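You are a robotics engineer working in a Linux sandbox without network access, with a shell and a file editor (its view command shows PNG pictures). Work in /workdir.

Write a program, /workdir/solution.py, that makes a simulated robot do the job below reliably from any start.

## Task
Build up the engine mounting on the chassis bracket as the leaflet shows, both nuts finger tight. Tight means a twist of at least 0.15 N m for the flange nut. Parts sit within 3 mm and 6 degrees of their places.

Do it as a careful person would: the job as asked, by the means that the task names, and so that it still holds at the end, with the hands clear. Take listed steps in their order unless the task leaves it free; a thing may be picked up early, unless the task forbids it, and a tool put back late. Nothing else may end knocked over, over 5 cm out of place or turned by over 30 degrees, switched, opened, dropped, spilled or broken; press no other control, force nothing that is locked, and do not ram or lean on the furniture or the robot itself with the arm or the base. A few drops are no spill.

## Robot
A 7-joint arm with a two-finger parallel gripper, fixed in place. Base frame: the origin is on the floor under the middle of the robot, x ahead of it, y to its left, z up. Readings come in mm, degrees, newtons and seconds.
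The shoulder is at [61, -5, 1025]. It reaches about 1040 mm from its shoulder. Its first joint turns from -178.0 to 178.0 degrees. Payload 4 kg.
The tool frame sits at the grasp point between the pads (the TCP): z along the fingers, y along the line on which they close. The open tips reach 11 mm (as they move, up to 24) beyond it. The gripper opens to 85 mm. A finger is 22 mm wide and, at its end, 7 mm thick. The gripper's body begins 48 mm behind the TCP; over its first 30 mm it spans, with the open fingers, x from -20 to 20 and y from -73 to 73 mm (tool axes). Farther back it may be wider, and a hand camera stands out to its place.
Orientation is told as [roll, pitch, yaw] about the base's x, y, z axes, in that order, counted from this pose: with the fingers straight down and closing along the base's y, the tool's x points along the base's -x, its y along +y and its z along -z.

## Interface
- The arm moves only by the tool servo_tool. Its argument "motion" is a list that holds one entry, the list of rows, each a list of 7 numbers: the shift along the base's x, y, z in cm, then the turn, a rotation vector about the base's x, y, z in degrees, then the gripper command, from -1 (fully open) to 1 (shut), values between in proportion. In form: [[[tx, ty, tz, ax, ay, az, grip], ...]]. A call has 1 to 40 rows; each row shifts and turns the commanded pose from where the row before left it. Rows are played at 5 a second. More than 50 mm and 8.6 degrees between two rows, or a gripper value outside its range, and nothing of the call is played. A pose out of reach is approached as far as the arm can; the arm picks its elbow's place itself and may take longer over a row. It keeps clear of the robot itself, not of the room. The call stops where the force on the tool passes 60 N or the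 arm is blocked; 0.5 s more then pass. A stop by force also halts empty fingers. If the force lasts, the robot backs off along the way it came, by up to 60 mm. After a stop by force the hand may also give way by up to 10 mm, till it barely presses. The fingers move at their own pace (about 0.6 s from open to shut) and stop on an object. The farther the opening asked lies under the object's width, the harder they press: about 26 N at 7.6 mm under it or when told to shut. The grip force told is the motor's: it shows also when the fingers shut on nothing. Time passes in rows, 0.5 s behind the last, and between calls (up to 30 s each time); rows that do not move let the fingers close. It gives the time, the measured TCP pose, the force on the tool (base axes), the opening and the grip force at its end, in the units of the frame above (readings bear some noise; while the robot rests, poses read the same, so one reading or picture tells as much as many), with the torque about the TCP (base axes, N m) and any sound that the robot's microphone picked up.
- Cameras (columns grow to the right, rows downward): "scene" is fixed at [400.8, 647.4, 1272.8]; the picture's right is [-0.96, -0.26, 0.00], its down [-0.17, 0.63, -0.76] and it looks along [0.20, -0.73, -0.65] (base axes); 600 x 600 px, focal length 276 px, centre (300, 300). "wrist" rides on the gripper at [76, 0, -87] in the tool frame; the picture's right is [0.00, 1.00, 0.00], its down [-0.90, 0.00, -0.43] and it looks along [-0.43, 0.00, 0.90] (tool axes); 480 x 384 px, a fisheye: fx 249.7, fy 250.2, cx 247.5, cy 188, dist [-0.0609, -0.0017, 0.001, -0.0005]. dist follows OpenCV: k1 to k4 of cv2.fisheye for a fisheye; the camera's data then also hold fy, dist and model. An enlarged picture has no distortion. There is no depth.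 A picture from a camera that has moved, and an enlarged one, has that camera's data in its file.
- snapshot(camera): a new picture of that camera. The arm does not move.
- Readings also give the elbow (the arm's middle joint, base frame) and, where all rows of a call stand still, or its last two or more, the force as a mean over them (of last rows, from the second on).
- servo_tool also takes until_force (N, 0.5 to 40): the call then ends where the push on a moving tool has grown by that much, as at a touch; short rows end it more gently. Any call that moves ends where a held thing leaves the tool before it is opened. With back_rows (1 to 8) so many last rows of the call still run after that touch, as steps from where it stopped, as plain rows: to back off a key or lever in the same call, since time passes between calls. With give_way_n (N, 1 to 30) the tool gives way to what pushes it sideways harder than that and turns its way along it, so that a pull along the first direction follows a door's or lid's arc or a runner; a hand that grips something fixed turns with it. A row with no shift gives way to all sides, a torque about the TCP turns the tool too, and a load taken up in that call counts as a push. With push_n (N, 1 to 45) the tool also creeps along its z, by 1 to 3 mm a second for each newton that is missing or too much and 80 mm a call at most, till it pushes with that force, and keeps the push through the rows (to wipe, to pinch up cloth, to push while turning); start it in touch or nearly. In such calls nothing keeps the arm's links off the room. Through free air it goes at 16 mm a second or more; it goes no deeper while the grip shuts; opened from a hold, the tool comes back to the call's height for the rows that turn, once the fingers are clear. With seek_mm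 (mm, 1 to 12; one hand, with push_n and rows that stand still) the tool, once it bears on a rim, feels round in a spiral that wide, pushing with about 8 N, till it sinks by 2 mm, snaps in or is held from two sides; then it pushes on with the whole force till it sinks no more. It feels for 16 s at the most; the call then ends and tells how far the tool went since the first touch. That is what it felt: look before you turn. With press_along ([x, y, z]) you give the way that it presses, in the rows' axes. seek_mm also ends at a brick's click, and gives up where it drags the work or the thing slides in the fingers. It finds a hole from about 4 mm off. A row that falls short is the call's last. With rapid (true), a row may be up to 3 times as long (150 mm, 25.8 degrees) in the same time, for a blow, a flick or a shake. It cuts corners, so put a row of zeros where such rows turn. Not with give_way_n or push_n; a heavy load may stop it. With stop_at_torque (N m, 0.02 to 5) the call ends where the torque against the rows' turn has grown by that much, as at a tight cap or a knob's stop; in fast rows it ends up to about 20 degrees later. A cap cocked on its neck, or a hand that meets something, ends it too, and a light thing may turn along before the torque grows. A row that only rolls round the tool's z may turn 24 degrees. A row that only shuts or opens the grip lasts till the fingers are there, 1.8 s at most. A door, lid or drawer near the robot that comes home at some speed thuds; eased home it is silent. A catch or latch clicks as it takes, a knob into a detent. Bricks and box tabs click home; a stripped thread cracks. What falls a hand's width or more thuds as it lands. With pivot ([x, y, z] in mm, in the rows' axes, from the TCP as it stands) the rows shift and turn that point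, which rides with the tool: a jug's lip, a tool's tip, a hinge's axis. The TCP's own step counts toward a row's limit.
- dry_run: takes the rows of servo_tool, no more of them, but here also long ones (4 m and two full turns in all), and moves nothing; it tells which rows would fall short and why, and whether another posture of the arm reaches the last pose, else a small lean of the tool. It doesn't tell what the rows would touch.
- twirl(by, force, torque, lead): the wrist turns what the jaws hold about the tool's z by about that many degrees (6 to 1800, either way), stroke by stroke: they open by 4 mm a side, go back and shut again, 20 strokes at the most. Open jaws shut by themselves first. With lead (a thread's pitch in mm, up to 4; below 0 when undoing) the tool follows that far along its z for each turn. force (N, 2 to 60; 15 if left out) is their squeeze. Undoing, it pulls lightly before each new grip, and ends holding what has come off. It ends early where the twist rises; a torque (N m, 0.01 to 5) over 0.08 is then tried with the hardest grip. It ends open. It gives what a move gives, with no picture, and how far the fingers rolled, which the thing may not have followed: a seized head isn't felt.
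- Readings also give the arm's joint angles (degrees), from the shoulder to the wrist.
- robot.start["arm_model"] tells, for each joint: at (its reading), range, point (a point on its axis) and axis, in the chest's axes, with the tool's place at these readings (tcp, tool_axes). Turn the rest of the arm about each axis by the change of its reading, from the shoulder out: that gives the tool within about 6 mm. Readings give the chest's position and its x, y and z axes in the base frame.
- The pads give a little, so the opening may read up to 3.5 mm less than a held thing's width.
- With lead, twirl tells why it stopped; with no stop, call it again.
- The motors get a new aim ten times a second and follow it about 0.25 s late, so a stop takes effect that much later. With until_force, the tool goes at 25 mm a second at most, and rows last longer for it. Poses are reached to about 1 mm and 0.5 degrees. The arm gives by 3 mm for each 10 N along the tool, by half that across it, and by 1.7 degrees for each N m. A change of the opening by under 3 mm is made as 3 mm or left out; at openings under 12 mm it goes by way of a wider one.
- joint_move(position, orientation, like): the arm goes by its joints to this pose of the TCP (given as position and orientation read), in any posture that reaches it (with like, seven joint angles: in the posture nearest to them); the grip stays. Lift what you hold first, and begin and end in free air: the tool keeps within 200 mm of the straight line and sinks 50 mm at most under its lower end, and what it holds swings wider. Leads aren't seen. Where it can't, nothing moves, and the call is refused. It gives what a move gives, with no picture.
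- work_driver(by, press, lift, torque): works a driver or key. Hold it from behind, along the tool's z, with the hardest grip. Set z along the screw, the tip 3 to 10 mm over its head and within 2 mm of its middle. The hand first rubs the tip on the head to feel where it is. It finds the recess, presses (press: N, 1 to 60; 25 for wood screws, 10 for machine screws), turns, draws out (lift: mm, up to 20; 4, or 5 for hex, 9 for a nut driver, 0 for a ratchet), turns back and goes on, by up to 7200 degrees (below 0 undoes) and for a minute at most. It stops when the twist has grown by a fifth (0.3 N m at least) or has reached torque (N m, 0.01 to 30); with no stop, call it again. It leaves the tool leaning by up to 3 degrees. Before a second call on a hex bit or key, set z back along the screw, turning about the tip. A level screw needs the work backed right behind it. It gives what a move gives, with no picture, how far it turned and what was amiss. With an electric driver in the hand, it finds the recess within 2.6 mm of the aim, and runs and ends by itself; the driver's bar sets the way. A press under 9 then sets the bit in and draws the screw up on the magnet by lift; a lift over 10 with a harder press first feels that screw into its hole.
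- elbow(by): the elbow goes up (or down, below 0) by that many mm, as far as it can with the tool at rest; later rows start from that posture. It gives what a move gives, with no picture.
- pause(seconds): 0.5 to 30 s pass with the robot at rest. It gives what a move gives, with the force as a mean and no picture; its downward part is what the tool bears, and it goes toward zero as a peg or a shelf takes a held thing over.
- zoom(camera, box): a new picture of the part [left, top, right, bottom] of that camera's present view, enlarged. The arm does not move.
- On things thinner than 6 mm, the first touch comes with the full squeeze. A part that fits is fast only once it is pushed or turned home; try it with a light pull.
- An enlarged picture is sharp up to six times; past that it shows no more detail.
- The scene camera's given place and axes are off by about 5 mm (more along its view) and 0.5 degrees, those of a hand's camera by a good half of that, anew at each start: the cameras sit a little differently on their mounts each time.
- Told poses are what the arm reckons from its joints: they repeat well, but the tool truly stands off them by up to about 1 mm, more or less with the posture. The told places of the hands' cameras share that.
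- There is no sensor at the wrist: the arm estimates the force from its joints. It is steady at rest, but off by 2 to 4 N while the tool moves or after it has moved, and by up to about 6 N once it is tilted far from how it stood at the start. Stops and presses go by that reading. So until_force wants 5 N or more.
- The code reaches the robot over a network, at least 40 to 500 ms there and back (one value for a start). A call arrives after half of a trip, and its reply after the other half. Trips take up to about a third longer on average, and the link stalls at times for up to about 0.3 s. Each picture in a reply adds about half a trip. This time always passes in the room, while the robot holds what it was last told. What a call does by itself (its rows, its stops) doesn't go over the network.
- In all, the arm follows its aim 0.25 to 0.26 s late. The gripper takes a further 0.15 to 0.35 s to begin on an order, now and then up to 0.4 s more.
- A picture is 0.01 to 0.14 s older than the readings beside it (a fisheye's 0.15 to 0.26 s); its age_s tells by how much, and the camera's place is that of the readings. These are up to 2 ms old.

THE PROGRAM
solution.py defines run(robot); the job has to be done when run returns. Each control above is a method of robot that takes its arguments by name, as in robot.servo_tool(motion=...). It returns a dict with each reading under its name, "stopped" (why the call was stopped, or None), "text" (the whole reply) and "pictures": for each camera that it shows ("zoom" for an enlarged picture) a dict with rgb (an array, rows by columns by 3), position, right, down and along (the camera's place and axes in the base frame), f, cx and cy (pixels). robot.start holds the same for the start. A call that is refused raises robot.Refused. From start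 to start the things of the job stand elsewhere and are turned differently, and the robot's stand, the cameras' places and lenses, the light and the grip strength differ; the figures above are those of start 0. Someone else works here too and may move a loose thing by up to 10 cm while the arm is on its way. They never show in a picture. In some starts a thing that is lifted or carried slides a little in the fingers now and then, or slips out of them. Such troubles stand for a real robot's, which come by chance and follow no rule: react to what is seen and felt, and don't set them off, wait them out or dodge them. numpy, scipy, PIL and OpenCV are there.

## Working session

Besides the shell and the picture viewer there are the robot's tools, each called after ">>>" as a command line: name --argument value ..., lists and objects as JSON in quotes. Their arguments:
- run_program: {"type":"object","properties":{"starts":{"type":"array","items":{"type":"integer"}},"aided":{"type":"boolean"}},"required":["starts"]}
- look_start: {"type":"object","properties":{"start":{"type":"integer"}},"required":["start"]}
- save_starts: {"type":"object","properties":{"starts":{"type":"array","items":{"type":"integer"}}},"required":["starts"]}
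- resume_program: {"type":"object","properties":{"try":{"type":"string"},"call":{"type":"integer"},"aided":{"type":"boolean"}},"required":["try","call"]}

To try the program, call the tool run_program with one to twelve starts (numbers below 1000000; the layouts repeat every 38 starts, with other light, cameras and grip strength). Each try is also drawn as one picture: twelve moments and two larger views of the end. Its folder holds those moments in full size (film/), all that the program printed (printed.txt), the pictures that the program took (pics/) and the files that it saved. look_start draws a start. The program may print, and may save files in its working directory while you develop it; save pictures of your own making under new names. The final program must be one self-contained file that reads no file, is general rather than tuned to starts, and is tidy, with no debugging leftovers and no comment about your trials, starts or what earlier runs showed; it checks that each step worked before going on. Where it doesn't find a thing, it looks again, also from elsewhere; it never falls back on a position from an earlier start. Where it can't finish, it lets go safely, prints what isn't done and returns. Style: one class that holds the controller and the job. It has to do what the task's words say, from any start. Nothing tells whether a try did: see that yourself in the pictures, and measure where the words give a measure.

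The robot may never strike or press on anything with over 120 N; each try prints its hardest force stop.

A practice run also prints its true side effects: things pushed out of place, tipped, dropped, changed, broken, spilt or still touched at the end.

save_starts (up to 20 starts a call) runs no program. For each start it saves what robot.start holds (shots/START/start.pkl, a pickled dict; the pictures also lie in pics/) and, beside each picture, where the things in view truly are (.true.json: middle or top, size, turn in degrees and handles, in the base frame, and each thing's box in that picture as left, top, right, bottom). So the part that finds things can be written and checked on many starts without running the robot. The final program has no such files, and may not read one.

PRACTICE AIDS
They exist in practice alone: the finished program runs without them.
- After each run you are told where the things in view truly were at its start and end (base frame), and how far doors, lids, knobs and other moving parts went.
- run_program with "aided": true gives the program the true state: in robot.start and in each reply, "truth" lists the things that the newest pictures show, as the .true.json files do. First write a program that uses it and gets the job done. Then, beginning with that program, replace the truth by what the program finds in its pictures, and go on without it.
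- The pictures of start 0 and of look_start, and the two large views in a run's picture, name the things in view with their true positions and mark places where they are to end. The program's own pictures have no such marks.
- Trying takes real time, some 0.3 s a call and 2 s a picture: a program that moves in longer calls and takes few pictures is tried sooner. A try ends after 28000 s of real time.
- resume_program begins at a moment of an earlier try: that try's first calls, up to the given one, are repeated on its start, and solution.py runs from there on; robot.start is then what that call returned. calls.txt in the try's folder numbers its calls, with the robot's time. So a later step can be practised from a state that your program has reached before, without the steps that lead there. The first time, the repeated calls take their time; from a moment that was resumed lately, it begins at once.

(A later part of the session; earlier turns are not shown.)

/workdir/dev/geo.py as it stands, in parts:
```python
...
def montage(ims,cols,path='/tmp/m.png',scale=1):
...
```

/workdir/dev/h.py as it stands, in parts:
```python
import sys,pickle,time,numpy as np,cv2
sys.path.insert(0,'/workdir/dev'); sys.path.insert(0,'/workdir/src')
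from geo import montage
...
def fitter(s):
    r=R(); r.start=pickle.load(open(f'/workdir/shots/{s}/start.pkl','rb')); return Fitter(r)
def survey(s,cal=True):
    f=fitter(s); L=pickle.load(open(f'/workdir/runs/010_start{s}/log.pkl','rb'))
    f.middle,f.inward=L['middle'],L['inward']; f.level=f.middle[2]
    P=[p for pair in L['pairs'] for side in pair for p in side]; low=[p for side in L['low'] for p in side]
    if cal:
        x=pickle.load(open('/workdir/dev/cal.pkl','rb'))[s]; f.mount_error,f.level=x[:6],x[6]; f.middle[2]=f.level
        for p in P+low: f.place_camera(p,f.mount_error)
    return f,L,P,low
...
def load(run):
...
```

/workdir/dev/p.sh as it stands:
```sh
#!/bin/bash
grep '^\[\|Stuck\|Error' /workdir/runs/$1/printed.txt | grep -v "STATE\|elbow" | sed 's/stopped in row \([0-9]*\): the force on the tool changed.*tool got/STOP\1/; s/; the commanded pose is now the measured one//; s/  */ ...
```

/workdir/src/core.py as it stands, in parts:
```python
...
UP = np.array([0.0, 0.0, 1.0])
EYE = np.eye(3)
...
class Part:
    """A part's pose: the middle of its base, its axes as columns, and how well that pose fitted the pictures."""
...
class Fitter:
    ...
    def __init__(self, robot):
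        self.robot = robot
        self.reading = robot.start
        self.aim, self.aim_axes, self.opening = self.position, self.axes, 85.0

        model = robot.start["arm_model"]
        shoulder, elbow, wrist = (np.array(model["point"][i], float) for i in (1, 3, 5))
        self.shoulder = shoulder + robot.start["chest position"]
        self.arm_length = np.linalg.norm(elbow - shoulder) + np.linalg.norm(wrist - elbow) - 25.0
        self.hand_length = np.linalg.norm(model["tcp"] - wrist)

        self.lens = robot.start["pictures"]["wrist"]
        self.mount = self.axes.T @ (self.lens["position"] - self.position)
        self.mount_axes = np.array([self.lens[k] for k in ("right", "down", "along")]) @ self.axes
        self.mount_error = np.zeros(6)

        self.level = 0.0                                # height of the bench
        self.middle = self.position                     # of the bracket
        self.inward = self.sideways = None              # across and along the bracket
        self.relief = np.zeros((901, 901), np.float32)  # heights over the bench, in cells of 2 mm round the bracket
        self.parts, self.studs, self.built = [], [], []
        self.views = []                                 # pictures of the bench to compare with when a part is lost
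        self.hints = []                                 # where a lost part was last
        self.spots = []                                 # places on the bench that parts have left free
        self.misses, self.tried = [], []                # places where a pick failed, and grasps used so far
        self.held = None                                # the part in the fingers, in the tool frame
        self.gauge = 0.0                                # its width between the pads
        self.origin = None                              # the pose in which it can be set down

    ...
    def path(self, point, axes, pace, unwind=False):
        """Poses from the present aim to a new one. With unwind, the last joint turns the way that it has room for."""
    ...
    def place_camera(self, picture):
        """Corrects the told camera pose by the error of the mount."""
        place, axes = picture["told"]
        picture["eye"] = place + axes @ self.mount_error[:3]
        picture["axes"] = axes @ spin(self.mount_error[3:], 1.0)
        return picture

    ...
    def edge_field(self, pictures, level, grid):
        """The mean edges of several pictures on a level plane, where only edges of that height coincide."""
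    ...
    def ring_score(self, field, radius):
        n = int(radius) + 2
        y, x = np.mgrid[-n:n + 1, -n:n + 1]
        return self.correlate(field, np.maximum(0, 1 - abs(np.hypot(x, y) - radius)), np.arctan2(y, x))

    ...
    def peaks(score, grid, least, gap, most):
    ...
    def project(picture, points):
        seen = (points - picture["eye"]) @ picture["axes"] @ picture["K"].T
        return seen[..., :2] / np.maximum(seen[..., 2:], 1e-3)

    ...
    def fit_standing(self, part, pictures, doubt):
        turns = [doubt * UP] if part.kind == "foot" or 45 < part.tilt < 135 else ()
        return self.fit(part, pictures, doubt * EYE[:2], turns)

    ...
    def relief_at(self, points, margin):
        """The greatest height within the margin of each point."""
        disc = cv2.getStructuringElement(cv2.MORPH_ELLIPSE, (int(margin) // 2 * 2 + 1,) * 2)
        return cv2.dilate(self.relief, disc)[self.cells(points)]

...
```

```bash
cd /workdir && dev/p.sh 032_start88 220 | grep -v "^\[[0-9]*\] *\(jaws\|route\)" | awk 'NR>0' | tail -n 110
```

```text
[1161] detect nut(-276,64)0.71
[1171] detect 
[1181] detect cup_down(-215,-27)0.88 nut(-276,64)0.82
[1192] detect nut(249,101)0.67
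[1201] detect cup_down(229,-32)0.95 nut(249,102)0.79 sleeve(357,-59)0.51
[1221] exam6 rubber down [619.55 202.68 757.17] -> [617.99 207.76 754.51] tilt 45.16 score 0.81 cpu 9.02
[1237] detect cup_down(-215,-27)0.97 cup_down(228,-32)0.89 nut(249,101)0.56
[1237] FAIL no plan rubber down [612.52 202.2 746.75] 45.16
[1246] detect cup_down(-215,-27)0.97 cup_down(229,-32)0.90
[1255] detect cup_down(-215,-27)0.97 nut(-276,64)0.79
[1265] detect nut(-276,64)0.73
[1276] detect 
[1286] detect cup_down(-215,-27)0.88 nut(-276,64)0.82
[1296] detect nut(249,101)0.66
[1305] detect cup_down(229,-32)0.95 nut(249,101)0.80 sleeve(357,-59)0.50
[1325] exam7 rubber down [617.99 207.76 754.51] -> [607.75 180.94 752.26] tilt 81.23 score 0.52 cpu 8.23
[1341] detect cup_down(-215,-27)0.97 cup_down(228,-32)0.89
[1341] changes6
[1350] detect cup_down(229,-32)0.95 nut(249,102)0.70
[1350] changes7 [625. 207. 775.] [341. 243. 728.] [555. 105. 720.]
[1369] exam8 rubber down [625.25 206.97 775.05] -> [621. 201.96 755.5 ] tilt 121.11 score 0.8 cpu 11.16
[1388] detect cup_down(-215,-27)0.97 cup_down(229,-32)0.89 nut(249,101)0.56
[1388] FAIL no plan rubber down [626.74 209.43 761.18] 121.11
[1396] detect cup_down(-215,-27)0.97 cup_down(229,-32)0.90 nut(249,102)0.56
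[1405] detect cup_down(-215,-27)0.97 nut(-276,64)0.80
[1414] detect nut(-276,64)0.72
[1424] detect 
[1434] detect cup_down(-215,-27)0.89 nut(-276,63)0.81
[1444] detect nut(249,101)0.66
[1454] detect cup_down(229,-32)0.95 nut(249,101)0.79 sleeve(357,-59)0.51
[1473] exam9 rubber down [621. 201.96 755.5 ] -> [607.65 183.21 752.44] tilt 68.82 score 0.48 cpu 7.95
[1488] detect cup_down(-215,-27)0.97 cup_down(229,-32)0.89
[1488] changes8
[1497] detect cup_down(229,-32)0.95 nut(249,102)0.71
[1497] changes9 [626. 209. 776.] [341. 244. 728.] [555. 104. 720.]
[1516] exam10 rubber down [626.07 208.67 775.93] -> [620.7 196.82 759.18] tilt 114.56 score 0.62 cpu 10.21
[1533] detect cup_down(-215,-27)0.97 cup_down(229,-32)0.89 nut(249,102)0.55
[1533] FAIL no plan rubber down [627.5 204.16 763.75] 114.56
[1542] detect cup_down(-215,-27)0.97 cup_down(229,-32)0.89 nut(249,101)0.57
[1551] detect cup_down(-215,-27)0.97 nut(-277,64)0.81
[1561] detect nut(-276,64)0.72
[1571] detect 
[1581] detect cup_down(-215,-27)0.88 nut(-276,64)0.81
[1592] detect nut(249,101)0.67
[1601] detect cup_down(229,-32)0.95 nut(249,102)0.79 sleeve(356,-59)0.50
[1620] exam11 rubber down [620.7 196.82 759.18] -> [626.71 199.96 757.53] tilt 86.77 score 0.58 cpu 8.42
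[1636] detect cup_down(-215,-27)0.97 cup_down(229,-32)0.88 nut(249,102)0.54
[1636] FAIL no plan rubber down [621.95 190.06 756.91] 86.77
[1644] detect cup_down(-215,-27)0.97 cup_down(229,-32)0.89
[1653] detect cup_down(-215,-27)0.97 nut(-276,64)0.79
[1662] detect nut(-276,64)0.72
[1672] detect 
[1682] detect cup_down(-215,-27)0.88 nut(-276,64)0.80
[1693] detect nut(249,101)0.66
[1702] detect cup_down(229,-32)0.95 nut(249,102)0.79 sleeve(357,-60)0.53
[1721] exam12 rubber down [626.71 199.96 757.53] -> [618.13 208.02 754.67] tilt 44.78 score 0.81 cpu 8.05
[1737] detect cup_down(-215,-27)0.97 cup_down(229,-32)0.89 nut(249,102)0.56
[1737] FAIL no plan rubber down [612.92 202.29 746.86] 44.78
[1747] detect cup_down(-215,-27)0.97 cup_down(229,-32)0.90 nut(249,102)0.57
[1756] detect cup_down(-215,-27)0.97 nut(-277,64)0.79
[1766] detect nut(-276,64)0.72
[1776] detect 
[1786] detect cup_down(-215,-27)0.89 nut(-276,64)0.81
[1797] detect nut(249,101)0.66
[1806] detect cup_down(229,-32)0.95 nut(249,102)0.80 sleeve(357,-60)0.52
[1825] exam13 rubber down [618.13 208.02 754.67] -> [612.37 175.76 753.08] tilt 81.39 score 0.51 cpu 7.15
[1840] detect cup_down(-215,-27)0.97 cup_down(229,-32)0.89
[1840] changes10
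[1848] detect cup_down(229,-32)0.95 nut(249,102)0.71
[1848] changes11 [625. 208. 776.] [341. 244. 728.] [555. 104. 720.]
[1867] exam14 rubber down [625.45 207.86 775.68] -> [620.95 203.9 754.57] tilt 49.53 score 0.79 cpu 10.0
[1884] detect cup_down(-215,-27)0.97 cup_down(229,-32)0.89 nut(249,102)0.57
[1884] FAIL no plan rubber down [616.52 196.8 747.43] 49.53
[1893] detect cup_down(-215,-27)0.97 cup_down(229,-32)0.90 nut(249,102)0.56
[1902] detect cup_down(-215,-27)0.97 nut(-277,64)0.81
[1912] detect nut(-276,64)0.72
[1922] detect 
[1933] detect cup_down(-215,-27)0.89 nut(-276,63)0.81
[1943] detect nut(249,101)0.65
[1952] detect cup_down(229,-32)0.95 nut(249,101)0.79 sleeve(357,-59)0.53
[1972] exam15 rubber down [620.95 203.9 754.57] -> [612.47 176.11 753.17] tilt 81.17 score 0.51 cpu 8.74
[1988] detect cup_down(-215,-27)0.97 cup_down(229,-32)0.89
[1988] changes12
[1997] detect cup_down(229,-32)0.95 nut(249,102)0.71
[1997] changes13 [626. 208. 776.] [332. 240. 728.] [313. 610. 781.] [555. 104. 720.] [354. 232. 728.]
[2016] exam16 rubber down [625.73 207.94 775.63] -> [618.89 200.17 759.15] tilt 117.62 score 0.66 cpu 11.14
[2035] detect cup_down(-215,-27)0.97 cup_down(229,-32)0.89 nut(249,102)0.55
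[2035] FAIL no plan rubber down [625.54 207.3 764.25] 117.62
[2044] detect cup_down(-215,-27)0.97 cup_down(229,-32)0.90 nut(249,102)0.56
[2053] detect cup_down(-215,-27)0.97 nut(-276,64)0.80
[2062] detect nut(-276,64)0.71
[2073] detect 
[2082] detect cup_down(-215,-27)0.89 nut(-276,63)0.79
[2093] detect nut(249,102)0.66
[2102] detect cup_down(229,-32)0.96 nut(249,101)0.78 sleeve(358,-59)0.53
[2122] exam17 rubber down [618.89 200.17 759.15] -> [626.39 201.27 759.42] tilt 82.53 score 0.57 cpu 8.5
[2137] detect cup_down(-215,-27)0.97 cup_down(229,-31)0.88 nut(249,102)0.54
[2137] FAIL no plan rubber down [621.72 191.41 757.99] 82.53
[2146] detect cup_down(-215,-27)0.97 cup_down(229,-32)0.90 nut(249,102)0.58
[2155] detect cup_down(-215,-27)0.97 nut(-276,64)0.80
[2165] detect nut(-276,64)0.72
[2175] detect 
[2185] detect cup_down(-215,-27)0.89 nut(-276,64)0.81
[2195] detect nut(249,101)0.64
[2204] detect cup_down(229,-32)0.96 nut(249,102)0.78 sleeve(357,-59)0.54
[2224] exam18 rubber down [626.39 201.27 759.42] -> [618.11 200.14 756.59] tilt 113.43 score 0.66 cpu 7.79
[2239] detect cup_down(-215,-27)0.97 cup_down(229,-32)0.89 nut(249,102)0.56
[2239] FAIL no plan rubber down [625.24 207.29 760.97] 113.43
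[2239] FAIL 8
['FAIL no plan rubber down [617. 196. 747.]', 'FAIL no plan rubber down [626. 209. 764.]', 'FAIL no plan rubber down [626. 210. 763.]', 'FAIL no plan rubber down [613. 202. 747.]', 'FAIL no plan rubber down [627. 209. 76
```

View /workdir/runs/032_start88/film.png

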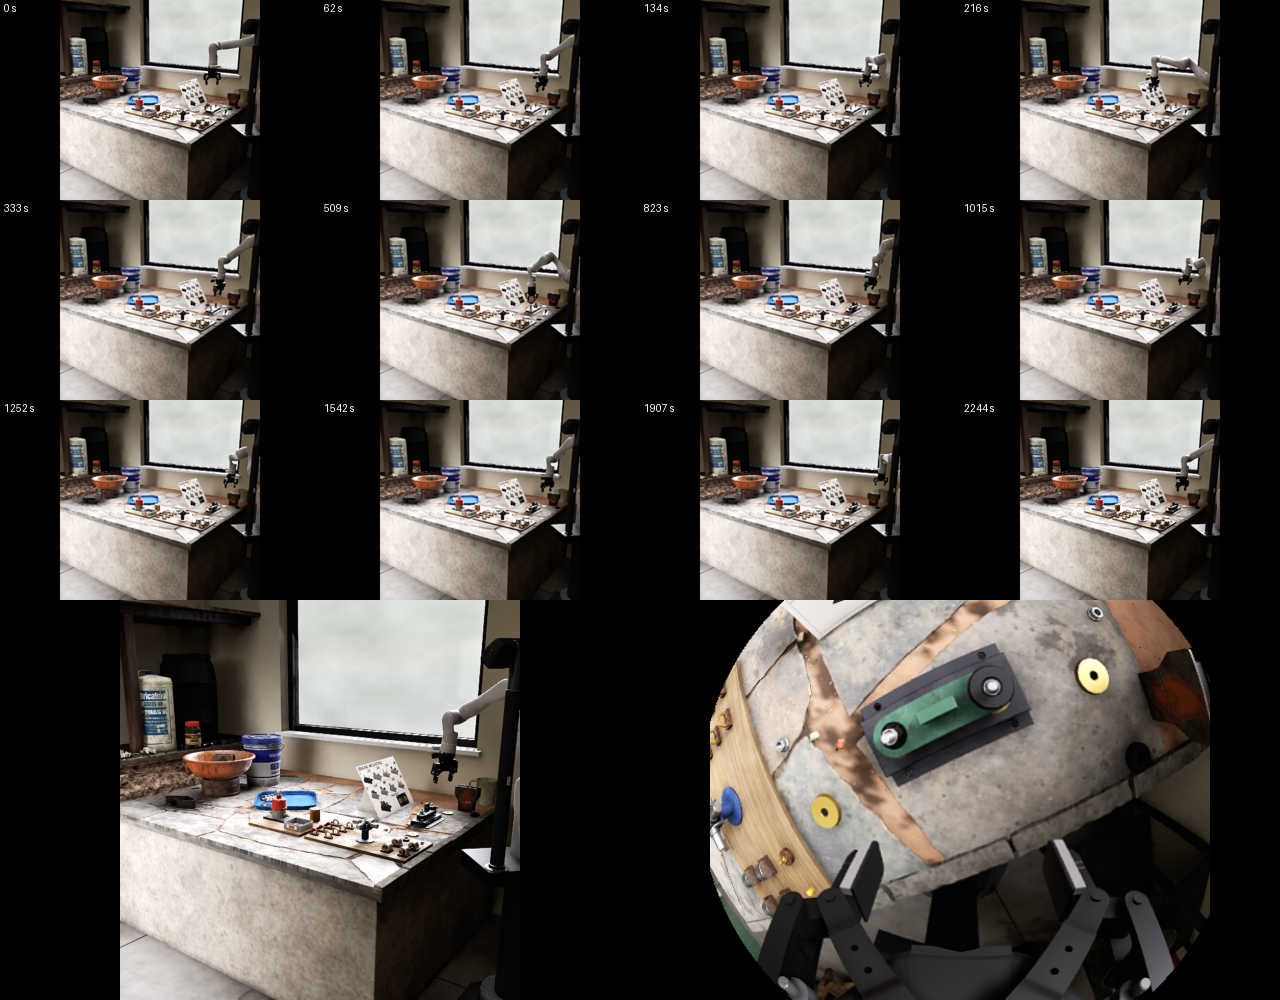

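```bash
cd /workdir && dev/p.sh 032_start88 260 | grep -v "^\[[0-9]*\] *\(jaws\|route\|fit\)" | head -n 100
```

```text
[10] bracket 707.6 0.68 136.0 [618.76 203.21]
[88] detect cup_down(-215,-27)0.97 cup_down(229,-32)0.92 cup_up(83,137)0.83 rubber_up(-156,-118)0.81 cup_up(-369,67)0.81 rubber_up(-159,142)0.76 foot(10,-133)0.86 rubber_down(225,-157)0.81 nut(-277,64)0.78 nut(249,102)0.70 sleeve(142,-51)0.75 sleeve(-13,99)0.7
[88] level 719.53 [ 1.9 -3.25 -6.1 0.26 0.31 0.42] ([664.0, 164.2, 747.5], 0.69) ([581.7, 246.0, 747.5], 0.71)
[117] detect cup_up(83,137)0.94 rubber_up(-159,142)0.80 nut(249,101)0.66 sleeve(-13,99)0.73
[117] plan cup up [654.37 359.66 719.53] tilt 0.0 reach 693 twist 38 (0, 56, 16)
[137] detect cup_up(-368,66)0.94 rubber_up(-158,142)0.77 nut(-276,64)0.84
[137] plan cup up [929.68 -4.79 719.53] tilt 0.0 reach 866 twist -20 (33, 56, 16)
[159] placing 0.0 lean 33.2
[183] gap 0.81 [0.3, 1.9, 0.9] STOP26
[192] sits cup up 0 28 True
[210] detect cup_up(157,159)0.90 rubber_up(-158,142)0.80 sleeve(-12,99)0.77 nut(249,101)0.65
[210] plan cup up [616.66 426.57 719.53] tilt 0.0 reach 700 twist 2 (5, 56, 16)
[229] placing 0.0 lean 5.0
[250] gap -0.02 [0.1, 1.1, 0.7] STOP26
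[256] sits cup up 1 28 True
[275] detect cup_down(-215,-27)0.94 rubber_up(-159,142)0.83 sleeve(-12,99)0.90 nut(-276,64)0.81 nut(249,101)0.59
[275] plan sleeve [696.47 265.78 719.53] tilt 0.0 reach 687 twist -3 (0, 18, 16)
[300] placing 0.0 lean 0.2
[312] gap 0.54 [1.0, 1.9, 2.5] STOP25
[319] sits sleeve 0 31 True
[337] detect cup_down(229,-32)0.94 foot(10,-133)0.87 cup_up(227,-160)0.73 sleeve(142,-51)0.90 nut(249,102)0.69
[337] plan sleeve [480.64 265.26 719.53] tilt 0.0 reach 496 twist -3 (0, 18, 16)
[361] placing 0.0 lean 0.0
[376] gap 0.45 [0.9, -0.6, 1.8] STOP25
[383] sits sleeve 1 31 True
[401] detect rubber_up(-159,142)0.85 cup_down(-215,-27)0.89 nut(-276,64)0.78
[401] plan rubber up [831.49 194.85 719.53] tilt 0.0 reach 793 twist -4 (20, 48, 16)
[426] placing 30.0 lean 19.9
[452] gap -1.25 [-1.7, 1.1, 1.7] STOP26
[460] sits rubber up 0 31 True
[478] detect cup_down(-215,-27)0.98 rubber_up(-156,-118)0.83 nut(-47,-116)0.52
[478] plan rubber up [649.04 10.29 719.53] tilt 0.0 reach 585 twist -1 (0, 48, 16)
[496] placing 30.0 lean 0.22
[525] gap -1.65 [-2.5, -1.0, 6.7] None
[534] sits rubber up 1 31 True
[551] detect cup_down(229,-32)0.90 foot(10,-133)0.87 rubber_down(225,-157)0.78 nut(66,-143)0.56
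[551] plan foot [519.74 114.4 719.53] tilt 0.0 reach 471 twist -44 (0, 12, 16)
[576] placing 0.0 lean 0.28
[604] gap -0.71 [0.1, 1.0, -1.2] STOP20
[611] sits foot 0 49 True
[629] detect cup_down(229,-32)0.97 rubber_down(225,-157)0.86
[629] plan rubber down [347.94 246.79 719.53] tilt 0.0 reach 378 twist -1 (0, 48, 16)
[648] placing 0.0 lean 0.0
[669] gap -1.1 [0.6, 1.3, 1.0] STOP18
[676] sits rubber down 0 53 True
[693] detect cup_down(-215,-27)0.97 cup_down(229,-32)0.89 nut(249,101)0.56
[703] detect cup_down(-215,-27)0.97 nut(-276,64)0.81
[712] detect nut(-276,64)0.72
[727] detect 
[737] detect cup_down(-215,-27)0.89 nut(-276,64)0.80
[748] detect nut(249,101)0.67
[757] detect cup_down(229,-32)0.95 nut(249,102)0.80 sleeve(357,-58)0.53
[768] detect cup_down(-215,-27)0.98 cup_down(229,-32)0.89
[768] changes0
[776] exam0 rubber down [347.94 246.79 730.53] -> [317.38 230.26 727.58] tilt 62.25 score 0.45 cpu 7.7
[791] detect cup_down(229,-32)0.94 nut(249,102)0.70
[791] changes1 [623. 205. 776.] [332. 240. 728.] [555. 104. 720.] [354. 232. 728.]
[811] exam1 rubber down [623.42 205.49 775.59] -> [621.66 203.44 754.34] tilt 48.48 score 0.76 cpu 10.35
[828] detect cup_down(-215,-27)0.97 cup_down(229,-32)0.88 nut(249,101)0.55
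[828] FAIL no plan rubber down [617.46 196.36 747.05] 48.48
[837] detect cup_down(-215,-27)0.97 cup_down(229,-32)0.90 nut(249,101)0.55
[846] detect cup_down(-215,-27)0.97 nut(-276,64)0.80
[856] detect nut(-276,64)0.73
[866] detect 
[876] detect cup_down(-215,-27)0.88 nut(-276,64)0.81
[887] detect nut(249,101)0.65
[896] detect cup_down(229,-32)0.95 nut(249,101)0.79 sleeve(357,-59)0.54
[916] exam2 rubber down [621.66 203.44 754.34] -> [602.53 185.63 752.17] tilt 81.83 score 0.49 cpu 8.69
[932] detect cup_down(-215,-27)0.98 cup_down(229,-32)0.89
[932] changes2
[941] detect cup_down(229,-32)0.95 nut(249,102)0.70
[941] changes3 [624. 207. 775.] [341. 243. 728.] [555. 104. 720.]
[961] exam3 rubber down [623.65 207.09 775.46] -> [619.73 201.95 757.91] tilt 121.57 score 0.7 cpu 12.18
[980] detect cup_down(-215,-27)0.97 cup_down(229,-32)0.89 nut(249,101)0.58
[980] FAIL no plan rubber down [626.03 208.89 763.67] 121.57
[989] detect cup_down(-215,-27)0.98 cup_down(229,-32)0.90 nut(249,101)0.57
[998] detect cup_down(-215,-27)0.97 nut(-276,64)0.80
[1009] detect nut(-276,64)0.72
[1020] detect 
[1030] detect cup_down(-215,-27)0.89 nut(-276,63)0.81
[1041] detect nut(249,101)0.67
[1050] detect cup_down(229,-32)0.95 nut(249,101)0.79 sleeve(356,-59)0.51
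[1070] exam4 rubber down [619.73 201.95 757.91] -> [608.77 179.4 752.51] tilt 81.56 score 0.51 cpu 9.25
[1086] detect cup_down(-215,-27)0.97 cup_down(229,-32)0.89
[1086] changes4
[1095] detect cup_down(229,-32)0.94 nut(249,102)0.70
[1095] changes5 [625. 207. 775.] [341. 243. 728.] [555. 104. 720.]
[1115] exam5 rubber down [624.99 206.73 775.37] -> [619.55 202.68 757.17] tilt 122.45 score 0.73 cpu 11.8
[1134] detect cup_down(-215,-27)0.97 cup_down(229,-32)0.88 nut(249,101)0.57
[1134] FAIL no plan rubber down [625.57 209.75 763.07] 122.45
[1143] detect cup_down(-215,-27)0.97 cup_down(229,-32)0.90 nut(249,102)0.58
[1151] detect cup_down(-215,-27)0.97 nut(-276,64)0.82
[1161] detect nut(-276,64)0.71
[1171] detect 
[1181] detect cup_down(-215,-27)0.88 nut(-276,64)0.82
[1192] detect nut(249,101)0.67
[1201] detect cup_down(229,-32)0.95 nut(249,102)0.79 sleeve(357,-59)0.51
[1221] exam6 rubber down [619.55 202.68 757.17] -> [617.99 207.76 754.51] tilt 45.16 score 0.81 cpu 9.02
[1237] detect cup_down(-215,-27)0.97 cup_down(228,-32)0.89 nut(249,101)0.56
[1237] FAIL no plan rubber down [612.52 202.2 746.75] 45.16
```

```bash
cd /workdir && cat dev/scans.py dev/geo.py | head -60; python dev/an.py 032 | cut -c1-200 | grep -v "no plan" | head -120
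```

```text
from h import *
run=sys.argv[1]
L=load(run)
print(len(L['scans']))
ims=[]
for i in map(int,sys.argv[2:]):
    s=L['scans'][i][0]; im=np.hstack([s[1]['rgb'],s[0]['rgb'],s[2]['rgb']]); cv2.putText(im,str(i),(5,30),0,1,(0,255,0),2); ims.append(im)
montage(ims,2,scale=0.66)
import json, numpy as np, cv2
from PIL import Image
def load(path):
    path=path.replace('.png','').replace('.json','')
    d=json.load(open(path+'.json'))
    for k in ('position','right','down','along'): d[k]=np.array(d[k],float)
    d['rgb']=np.array(Image.open(path+'.png').convert('RGB'))
    return d
def Rm(p):
    R=np.array([p['right'],p['down'],p['along']],float).T
    u,_,v=np.linalg.svd(R); return u@v
def ray(p,uv):
    uv=np.atleast_2d(np.array(uv,float))
    x=(uv[:,0]-p['cx'])/p['f']; y=(uv[:,1]-p['cy'])/p.get('fy',p['f'])
    if p.get('model')=='fisheye':
        td=np.hypot(x,y); t=td.copy(); k=p['dist']
        for _ in range(10):
            t=td/(1+k[0]*t**2+k[1]*t**4+k[2]*t**6+k[3]*t**8)
        s=np.sin(t)/np.maximum(td,1e-9)
        d=np.stack([x*s,y*s,np.cos(t)],1)
    else:
        d=np.stack([x,y,np.ones_like(x)],1); d/=np.linalg.norm(d,axis=1)[:,None]
    return d@Rm(p).T
def proj(p,P):
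    P=np.asarray(P,float); c=(P-p['position'])@Rm(p)
    if p.get('model')=='fisheye':
        r=np.hypot(c[...,0],c[...,1]); t=np.arctan2(r,c[...,2]); k=p['dist']
        s=t*(1+k[0]*t**2+k[1]*t**4+k[2]*t**6+k[3]*t**8)/np.maximum(r,1e-9)
    else: s=1/c[...,2]
    return np.stack([p['cx']+p['f']*c[...,0]*s,p['cy']+p.get('fy',p['f'])*c[...,1]*s],-1)
def onz(p,uv,z):
    d=ray(p,uv); t=(z-p['position'][2])/d[:,2]
    return p['position']+d*t[:,None]
def tri(obs):
    A=np.zeros((3,3));b=np.zeros(3)
    for p,uv in obs:
        d=ray(p,uv)[0]; M=np.eye(3)-np.outer(d,d); A+=M; b+=M@p['position']
    X=np.linalg.solve(A,b)
    return X,[np.linalg.norm(np.cross(X-p['position'],ray(p,uv)[0])) for p,uv in obs]
def ortho(p,z,x0,x1,y0,y1,s=1.0):
    # picture up = +x, left = +y
    xs=np.arange(x1,x0,-1/s); ys=np.arange(y1,y0,-1/s)
    X,Y=np.meshgrid(xs,ys,indexing='ij')
    uv=proj(p,np.stack([X,Y,np.full_like(X,z)],-1)).astype(np.float32)
    return cv2.remap(p['rgb'],uv[...,0],uv[...,1],cv2.INTER_CUBIC)
def montage(ims,cols,path='/tmp/m.png',scale=1):
    ims=[np.array(i) for i in ims]
    h=max(i.shape[0] for i in ims); w=max(i.shape[1] for i in ims)
    rows=(len(ims)+cols-1)//cols
    W=np.zeros((rows*h,cols*w,3),np.uint8)
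    for j,i in enumerate(ims):
        if i.ndim==2: i=np.dstack([i]*3)
== 032_start38 grip 34.3 plans 15 scans 17 bracket ['0.71']
   [225] plan sleeve [863. 22.01 720.18] tilt 0.0 reach 801 twist -22 (26, 18, 16)
   [244] placing 30.0 lean 26.0
   [371] fit27 rubber up 0.46 shift [0.19 0.55 0. ] turn [ 0. -0. 0.] w 46.0
   [372] placing -15.0 lean 0.1
   [379] fit28 rubber up 0.76 shift [-1.34 0.49 1.98] turn [-0.04 -0.53 -0. ] w 46.0
   [389] gap -2.45 [-2.0, -0.8, 5.5] None
   [428] fit33 rubber up 0.41 shift [ 0.21 0.32 -0. ] turn [-0. -0. 0.] w 46.0
   [607] plan rubber down [653.74 -55.88 720.18] tilt 0.0 reach 594 twist -25 (33, 48, 16)
   [616] fit55 rubber down 0.27 shift [-0.14 -0.31 -0.09] turn [0. 0. 0.] w 64.7
   [644] fit57 rubber down 0.21 shift [ 2.34 -1.54 -0.63] turn [-0. -0. -0.] w 45.5
   [652] DROPPED rubber down [ -62.45 -134.06 60.62]
   [713] fit59 rubber down 0.34 shift [ 0.77 -0.35 0. ] turn [-0. -0. 0.] w 45.2
   [916] fit86 nut 0.59 shift [2.26 0.21 0.4 ] turn [0. 0. 0.] w 18.7
   [925] fit87 nut 0.67 shift [-1.74 0.38 1.49] turn [ 0.14 -5.27 0. ] w 18.7
   [925] fit88 nut 0.67 shift [-1.85 0.38 1.65] turn [ 0.15 -5.32 0. ] w 18.7
   [925] fit89 nut 0.68 shift [-1.94 0.38 1.77] turn [ 0.14 -5.31 0. ] w 18.7
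   ['DROPPED rubber down [ -62. -134. 61.]', 'DONE 13'] ['311180']
   twirl 4.98 None 720.0 | 3.28 None 720.0 | 1.38 T 375.0 | -0.92 T 22.0 | 4.58 None 720.0 | 3.28 None 720.0 | 1.58 T 375.0 | 0.18 T 22.0
== 032_start47 grip 24.3 plans 15 scans 18 bracket ['0.75']
   [221] DROPPED cup up [-150.87 74.45 49.1 ]
   [293] DROPPED cup up [-95.07 67.55 117.5 ]
   [297] fit11 cup up 0.1 shift [ 0.47 -0.61 3.19] turn [0. 0. 0.] w 70.4
   [297] sits cup up 1 28 False
   [449] placing 15.0 lean 0.1
   [513] placing 45.0 lean 10.1
   [592] placing -15.0 lean 0.1
   [746] fit48 foot 0.82 shift [-0.14 -0.27 2.03] turn [-0.11 -3.04 -0. ] w 12.0
   [753] fit49 foot 0.93 shift [-0.05 0.31 3.61] turn [0.01 2.6 0. ] w 12.0
   [917] gap 18.86 [-1.1, 2.0, 0.2] STOP11
   ['DROPPED cup up [-151. 74. 49.]', 'DROPPED cup up [-95. 68. 117.]', 'sits cup up 1', 'gap 19.0', 'DONE 13'] ['311212']
   twirl 2.7 None 720.0 | 3.7 None 720.0 | 1.8 T 400.0 | -0.3 T 37.0 | 3.1 None 720.0 | 3.3 None 720.0 | 1.7 T 390.0 | -0.6 T 44.0
== 032_start51 grip 41.7 plans 14 scans 15 bracket ['0.72']
   [114] plan cup up [776.72 82.52 718.78] tilt 0.0 reach 718 twist -77 (33, 56, 16)
   [189] fit5 cup up 0.09 shift [ 0.11 1.81 -0. ] turn [0. 0. 0.] w 72.4
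   [507] placing 15.0 lean 0.0
   [700] fit53 rubber down 0.32 shift [-0.1 0.07 0. ] turn [ 0. 0. -0.] w 45.2
   twirl 2.48 None 720.0 | 2.88 None 720.0 | 2.08 T 365.0 | 0.28 T 21.0 | 2.18 None 720.0 | 2.98 None 720.0 | 1.98 T 380.0 | -1.12 T 22.0
== 032_start52 grip 23.1 plans 14 scans 15 bracket ['0.71']
   [288] placing 15.0 lean 0.14
   [428] placing 15.0 lean 0.22
   [454] gap 41.1 [2.0, 1.0, 1.1] STOP11
   [491] fit31 rubber up 0.05 shift [ 3.52 -4.54 -0.01] turn [0. 0. 0.] w 63.9
   [520] placing 30.0 lean 0.22
   [678] gap 19.27 [1.5, 0.8, 1.3] STOP11
   twirl 4.97 None 720.0 | 3.27 None 720.0 | 2.37 T 430.0 | -0.33 T 22.0 | 3.27 None 720.0 | 2.47 None 720.0 | -0.13 T 364.0 | -0.03 T 21.0
== 032_start53 grip 36.1 plans 13 scans 14 bracket ['0.71']
   [294] placing 15.0 lean 15.0
   [414] plan rubber up [796.81 78.55 719.21] tilt 0.0 reach 741 twist -67 (33, 48, 9)
   twirl 1.8 None 720.0 | 1.6 None 720.0 | 0.9 T 339.0 | -0.3 T 2.0 | 2.5 None 720.0 | 2.2 None 720.0 | 1.1 T 354.0 | -0.4 T 2.0
== 032_start54 grip 37.0 plans 15 scans 17 bracket ['0.72']
   [300] placing 60.0 lean 4.8
   [380] placing 60.0 lean 5.1
   [675] gap 20.32 [0.5, -0.8, 1.4] STOP11
   [731] DROPPED rubber down [-98.65 76.22 85.8 ]
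   [873] DROPPED cup down [-197.55 166.12 47.8 ]
   [1350] plan nut [860.53 238.35 719. ] tilt 0.0 reach 837 twist 43 (40, 21, 16)
   ['gap 20.0', 'DROPPED rubber down [-99. 76. 86.]', 'DROPPED cup down [-198. 166. 48.]', 'DONE 13'] ['308112']
   twirl 2.29 None 720.0 | 2.79 None 720.0 | 0.99 T 354.0 | -0.81 T 2.0 | 4.29 None 720.0 | 2.49 None 720.0 | 0.49 T 345.0 | -0.11 T 2.0
== 032_start55 grip 45.3 plans 19 scans 23 bracket ['0.62', '0.67']
   [238] DROPPED sleeve [112.81 -68.39 84.31]
   [332] plan sleeve [311.68 303.29 730.38] tilt 89.75 reach 393 twist -133 (48, 18, 16)
   [362] DROPPED sleeve [-160.99 28.61 62.11]
   [388] plan sleeve [267.37 290.76 730.22] tilt 89.14 reach 356 twist -86 (48, 18, 16)
   [573] placing 15.0 lean 0.36
   [576] DROPPED rubber up [ 81.51 -81.19 109.31]
   [579] fit36 rubber up 0.25 shift [ 1.85 0.42 -1.07] turn [0. 0. 0.] w 70.8
   [579] sits rubber up 0 31 False
   [643] short [570.12 151.12 750.21] [569.2 150.5 750.1] stopped in row 4: the held thing left the tool; the commanded pose is now the measured one [15.2, 50.4, -2.3, 87.8, 3.2, 42.4, -28.3] [
   [693] placing 15.0 lean 0.22
   [698] fit44 rubber up 0.81 shift [-1.59 -0.06 1.83] turn [-0.15 -0.62 0. ] w 45.6
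   [703] gap 39.38 [0.5, -1.2, -0.7] STOP11
   [848] short [206.86 356.04 751.73] [207.4 356. 751.6] stopped in row 4: the held thing left the tool; the commanded pose is now the measured one [64.7, 39.3, -3.6, 118.2, 5.9, 22.8, -2.9] [0
   [912] DROPPED cup down [-179.79 59.01 48.61]
   ['DROPPED sleeve [113. -68. 84.]', 'DROPPED sleeve [-161. 29. 62.]', 'DROPPED rubber up [ 82. -81. 109.]', 'sits rubber up 0', 'gap 39.0', 'DROPPED cup down [-180. 59. 49.]', 'DONE 13'] ['31
   twirl 2.79 None 720.0 | 1.79 None 720.0 | 0.19 T 349.0 | -0.71 T 2.0 | 1.59 None 720.0 | 1.49 None 720.0 | 1.29 T 390.0 | 0.39 T 0.0
== 032_start56 grip 38.5 plans 13 scans 14 bracket ['0.7']
   [170] plan cup up [817.13 113.13 719.92] tilt 0.0 reach 762 twist -59 (33, 56, 16)
   [249] placing 15.0 lean 5.0
   [422] placing 15.0 lean 0.14
   [432] gap 43.1 [-1.2, 1.1, -1.5] STOP11
   [568] plan rubber down [629.74 -9.28 719.92] tilt 0.0 reach 566 twist 111 (-26, 48, 9)
   [588] fit51 rubber down 0.43 shift [ 0.29 0.29 -0.14] turn [-0. 0. -0.] w 45.5
   twirl 2.91 None 720.0 | 2.61 None 720.0 | 1.51 T 365.0 | -0.29 T 22.0 | 3.81 None 720.0 | 3.31 None 720.0 | 1.81 T 380.0 | 0.41 T 1.0
== 032_start57 grip 37.2 plans 14 scans 15 bracket ['0.38', '0.44', '0.4', '0.77']
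   [300] placing -15.0 lean 0.1
   [363] placing 45.0 lean 0.1
   [533] fit38 foot 0.19 shift [-3.22 3.78 -0. ] turn [0. 0. 0.56] w 27.6
   twirl 4.05 None 720.0 | 3.15 None 720.0 | 1.35 T 359.0 | 0.05 T 22.0 | 2.95 None 720.0 | 3.25 None 720.0 | 0.15 T 385.0 | -0.65 T 1.0
== 032_start88 grip 28.9 plans 9 scans 120 bracket ['0.68']
   [127] fit0 cup up 0.09 shift [ 9.36 -10.31 0.01] turn [0. 0. 0.] w 72.3
   [137] plan cup up [929.68 -4.79 719.53] tilt 0.0 reach 866 twist -20 (33, 56, 16)
   [426] placing 30.0 lean 19.9
   [496] placing 30.0 lean 0.22
   [646] fit46 rubber down 0.45 shift [ 0. -0.28 0. ] turn [0. 0. 0.] w 46.1
   [2239] FAIL 8
   twirl 
```

```bash
cd /workdir/dev && cat > /tmp/a.py <<'E'
import sys; sys.path.insert(0,'/workdir/dev')
from h import *
L=load('032_start88'); st=L['state']
f=fitter(0); vars(f).update({k:v for k,v in st.items() if k in('level','middle','inward','sideways','relief','mount_error')})
print(len(L['scans']), f.middle,f.sideways,f.inward)
spot=f.middle+357*f.sideways-59*f.inward
print(spot)
ims=[]
for i,s in enumerate(L['scans'][:42]):
    for side in s[:1]:
        for p in side:
            c=f.project(p,spot+10*UP)
            if (abs(c-240)<200).all():
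                k=200/(2*70*p['K'][0,0]/np.linalg.norm(spot-p['eye']))
                M=np.array([[k,0,100-k*c[0]],[0,k,100-k*c[1]]])
                im=cv2.warpAffine(p['rgb'],M,(200,200),flags=cv2.INTER_CUBIC)
                cv2.putText(im,str(i),(2,14),0,0.5,(0,255,0),1); ims.append(im)
montage(ims,6)
E
python /tmp/a.py; grep -n -i "truly" -A16 /workdir/runs/032_start88/printed.txt | head; ls /workdir/shots
```

```text
132 [618.76 203.21 719.53] [-0.72  0.69  0.  ] [0.69 0.72 0.  ]
[320.97 408.76 719.53]
0
1
10
11
12
13
14
15
16
17
18
19
2
3
4
5
6
7
8
9
```

View /tmp/m.png

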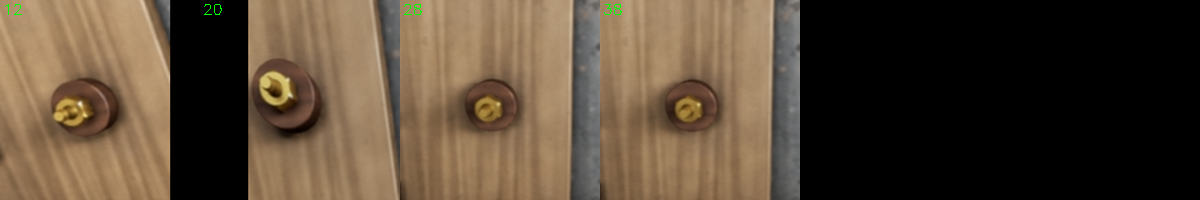

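```bash
cd /workdir/dev && cat > /tmp/a.py <<'E'
import sys,json,glob; sys.path.insert(0,'/workdir/dev')
from h import *
L=load('032_start88'); st=L['state']
f=fitter(0); vars(f).update({k:v for k,v in st.items() if k in('level','middle','inward','sideways','relief','mount_error')})
for fn in glob.glob('/workdir/shots/12/**/*.true.json',recursive=True):
    T=json.load(open(fn))
    for t in (T if isinstance(T,list) else T.get('things',T)):
        if 'rubber' in str(t.get('name')): 
            c=np.array(t.get('centre') or t.get('middle')); print(fn[-24:],t['name'],c,(c-f.middle)@f.sideways,(c-f.middle)@f.inward)
E
python /tmp/a.py
```

```text
(no output)
```

```bash
cd /workdir && find shots/12 | head; ls pics | head; grep -rl "rubber" --include=*.true.json . | head -5
```

```text
shots/12
shots/12/start.pkl
shots/12/pics
shots/12/pics/000_scene.png
shots/12/pics/000_wrist.json
shots/12/pics/000_scene.json
shots/12/pics/000_wrist.png
```

>>> save_starts --starts '[88]'

```text
shots/88: start.pkl, 
```

```bash
cd /workdir && find shots/88; cat shots/88/pics/*.json | head -c 1500; python -c "
import pickle
s=pickle.load(open('shots/88/start.pkl','rb')); print(s.keys())"
```

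```text
shots/88
shots/88/start.pkl
shots/88/pics
shots/88/pics/000_scene.png
shots/88/pics/000_wrist.json
shots/88/pics/000_scene.json
shots/88/pics/000_wrist.png
{"position": [-1728.8, 1099.8, 1475.6], "right": [-0.149, -0.9888, 0.0], "down": [-0.2462, 0.0371, -0.9685], "along": [0.9577, -0.1443, -0.249], "f": 752.7, "cx": 300.0, "cy": 300.0, "age_s": 0.032}{"position": [217.6, 354.1, 1159.8], "right": [-0.0004, 1.0, 0.0005], "down": [0.9021, 0.0001, 0.4316], "along": [0.4316, 0.0006, -0.9021], "f": 249.7, "cx": 247.5, "cy": 188.0, "fy": 250.2, "dist": [-0.0609, -0.0017, 0.001, -0.0005], "model": "fisheye", "age_s": 0.154}dict_keys(['stopped', 'text', 'time', 'position', 'orientation', 'force', 'ft_torque', 'gripper_width', 'grip_force', 'joint angles', 'elbow', 'chest position', 'chest axes', 'pictures', 'arm_model'])
```

```bash
cd /workdir/dev && python scans.py 032_start88 1 27 28 29
```

```text
132
```

View /tmp/m.png

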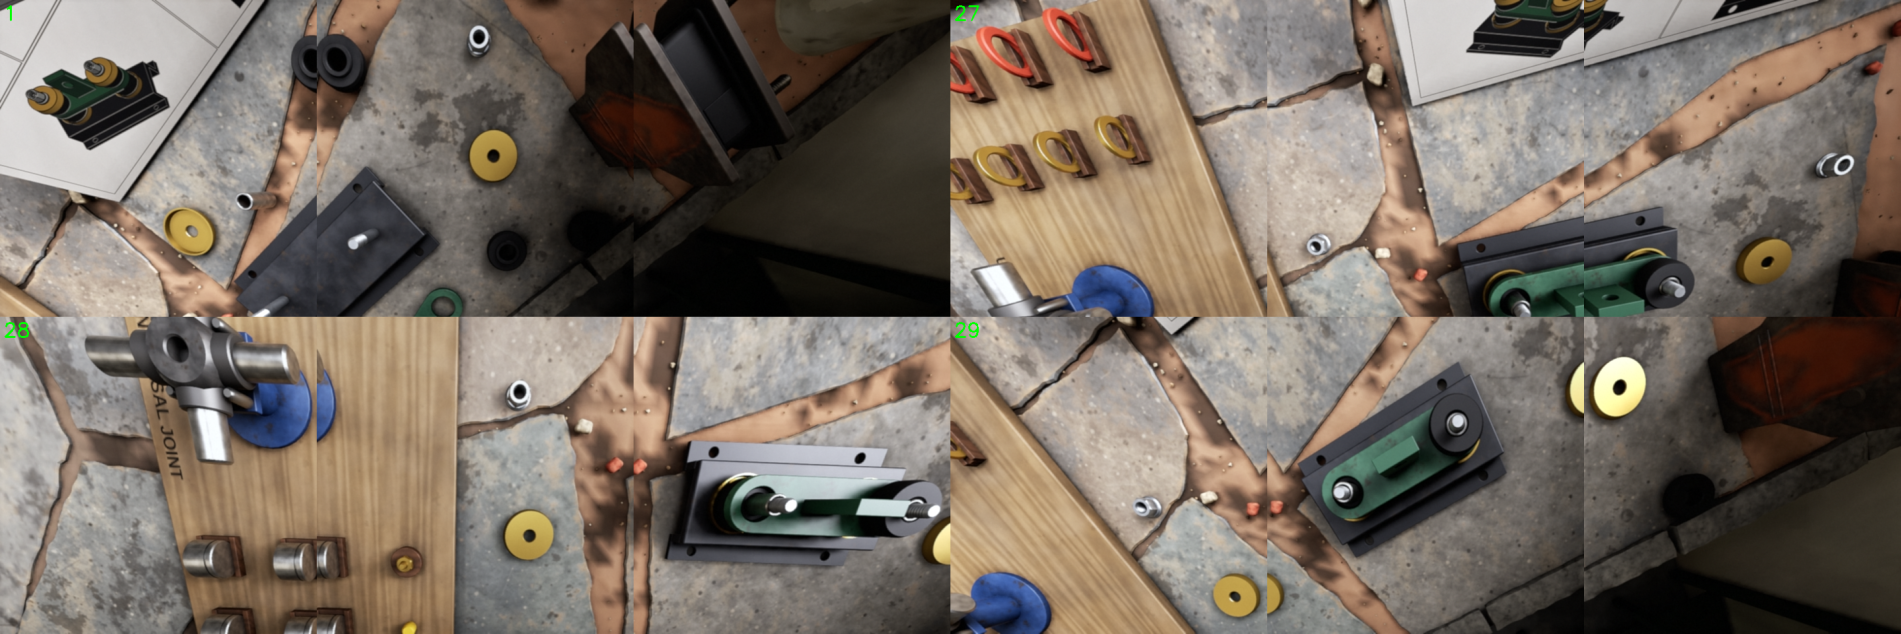

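```bash
cd /workdir/dev && cat > /tmp/a.py <<'E'
import sys; sys.path.insert(0,'/workdir/dev')
from h import *
L=load('032_start88'); st=L['state']
f=fitter(0); vars(f).update({k:v for k,v in st.items() if k in('level','middle','inward','sideways','relief','mount_error')})
p=L['scans'][29][0][2]; 
uv=np.array([(1688-1584)/.66,(497-317)/.66,1]); d=p['axes']@np.linalg.inv(p['K'])@uv
spot=p['eye']+d*(f.level+18-p['eye'][2])/d[2]; spot[2]=f.level
print(spot,(spot-f.middle)@f.sideways,(spot-f.middle)@f.inward)
ims=[]
for i,s in enumerate(L['scans'][:32]):
    for side in s[:1]:
        for p in side:
            f.place_camera(p)
            c=f.project(p,spot+10*UP)
            if (abs(c-240)<220).all():
                k=200/(2*55*p['K'][0,0]/np.linalg.norm(spot-p['eye']))
                M=np.array([[k,0,100-k*c[0]],[0,k,100-k*c[1]]])
                im=cv2.warpAffine(p['rgb'],M,(200,200),flags=cv2.INTER_CUBIC)
                print(i,np.percentile(im[70:130,70:130],[5,50,95]),np.percentile(im,[50,80]))
                im=np.clip(im.astype(float)*5,0,255).astype(np.uint8)
                cv2.putText(im,str(i),(2,14),0,0.5,(0,255,0),1); ims.append(im)
montage(ims,6)
grid=f.grid(spot,(60,60),1.0)
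for i in (1,23,24,29):
    pics=sum(L['scans'][i],[])
    fld=f.edge_field(pics,f.level+21,grid)
    a,b=f.ring_score(fld,23),f.ring_score(fld,10)
    pk=f.peaks((a+b)/2,grid,0,20,1)[0]
    g=Part('rubber down',np.r_[pk[1],f.level],EYE)
    show=[p for p in pics if (abs(f.project(p,g.place+10*UP)-240)<235).all()]
    r=f.fit_standing(g,show,1.0)
    print(i,a.max(),b.max(),pk,r.score,r.place,f.relief_at(g.place,24))
E
python /tmp/a.py
```

```text
[676.22 -80.77 719.53] -238.5960848895095 -164.36236066341706
0 [0. 3. 4.] [24. 40.]
1 [0. 2. 4.] [22. 35.]
4 [1. 3. 4.] [ 3. 29.]
7 [0. 3. 5.] [27. 43.]
9 [0. 3. 5.] [26. 42.]
11 [1. 3. 5.] [27. 43.]
12 [1. 3. 4.] [ 3. 26.]
13 [0. 3. 5.] [26. 41.]
15 [0. 3. 5.] [26. 42.]
16 [0. 3. 5.] [28. 41.]
17 [1. 3. 5.] [28. 44.]
18 [1. 3. 5.] [ 4. 36.]
19 [1. 3. 5.] [26. 42.]
21 [1. 3. 5.] [26. 43.]
22 [0. 3. 5.] [14. 38.]
23 [1. 3. 5.] [31. 45.]
29 [1. 4. 5.] [29. 46.]
30 [1. 2. 4.] [ 3. 28.]
31 [0. 3. 4.] [15. 34.]
1 0.37141508 0.30457786 (0.21420764923095703, array([672.22, -77.77])) 0.2732121554049227 [672.26 -78.4  719.53] 30.699665
23 0.47931105 0.34458143 (0.36581116914749146, array([678.22, -83.77])) 0.4241210331215946 [677.91 -83.68 719.53] 30.699665
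24 0.0 0.0 (0.0, array([ 616.22, -140.77])) 0.0 [ 642.09 -144.37  719.53] 37.632374
29 0.5038555 0.3596486 (0.3881596326828003, array([677.22, -82.77])) 0.4667544927394847 [677.63 -84.11 719.53] 30.699665
```

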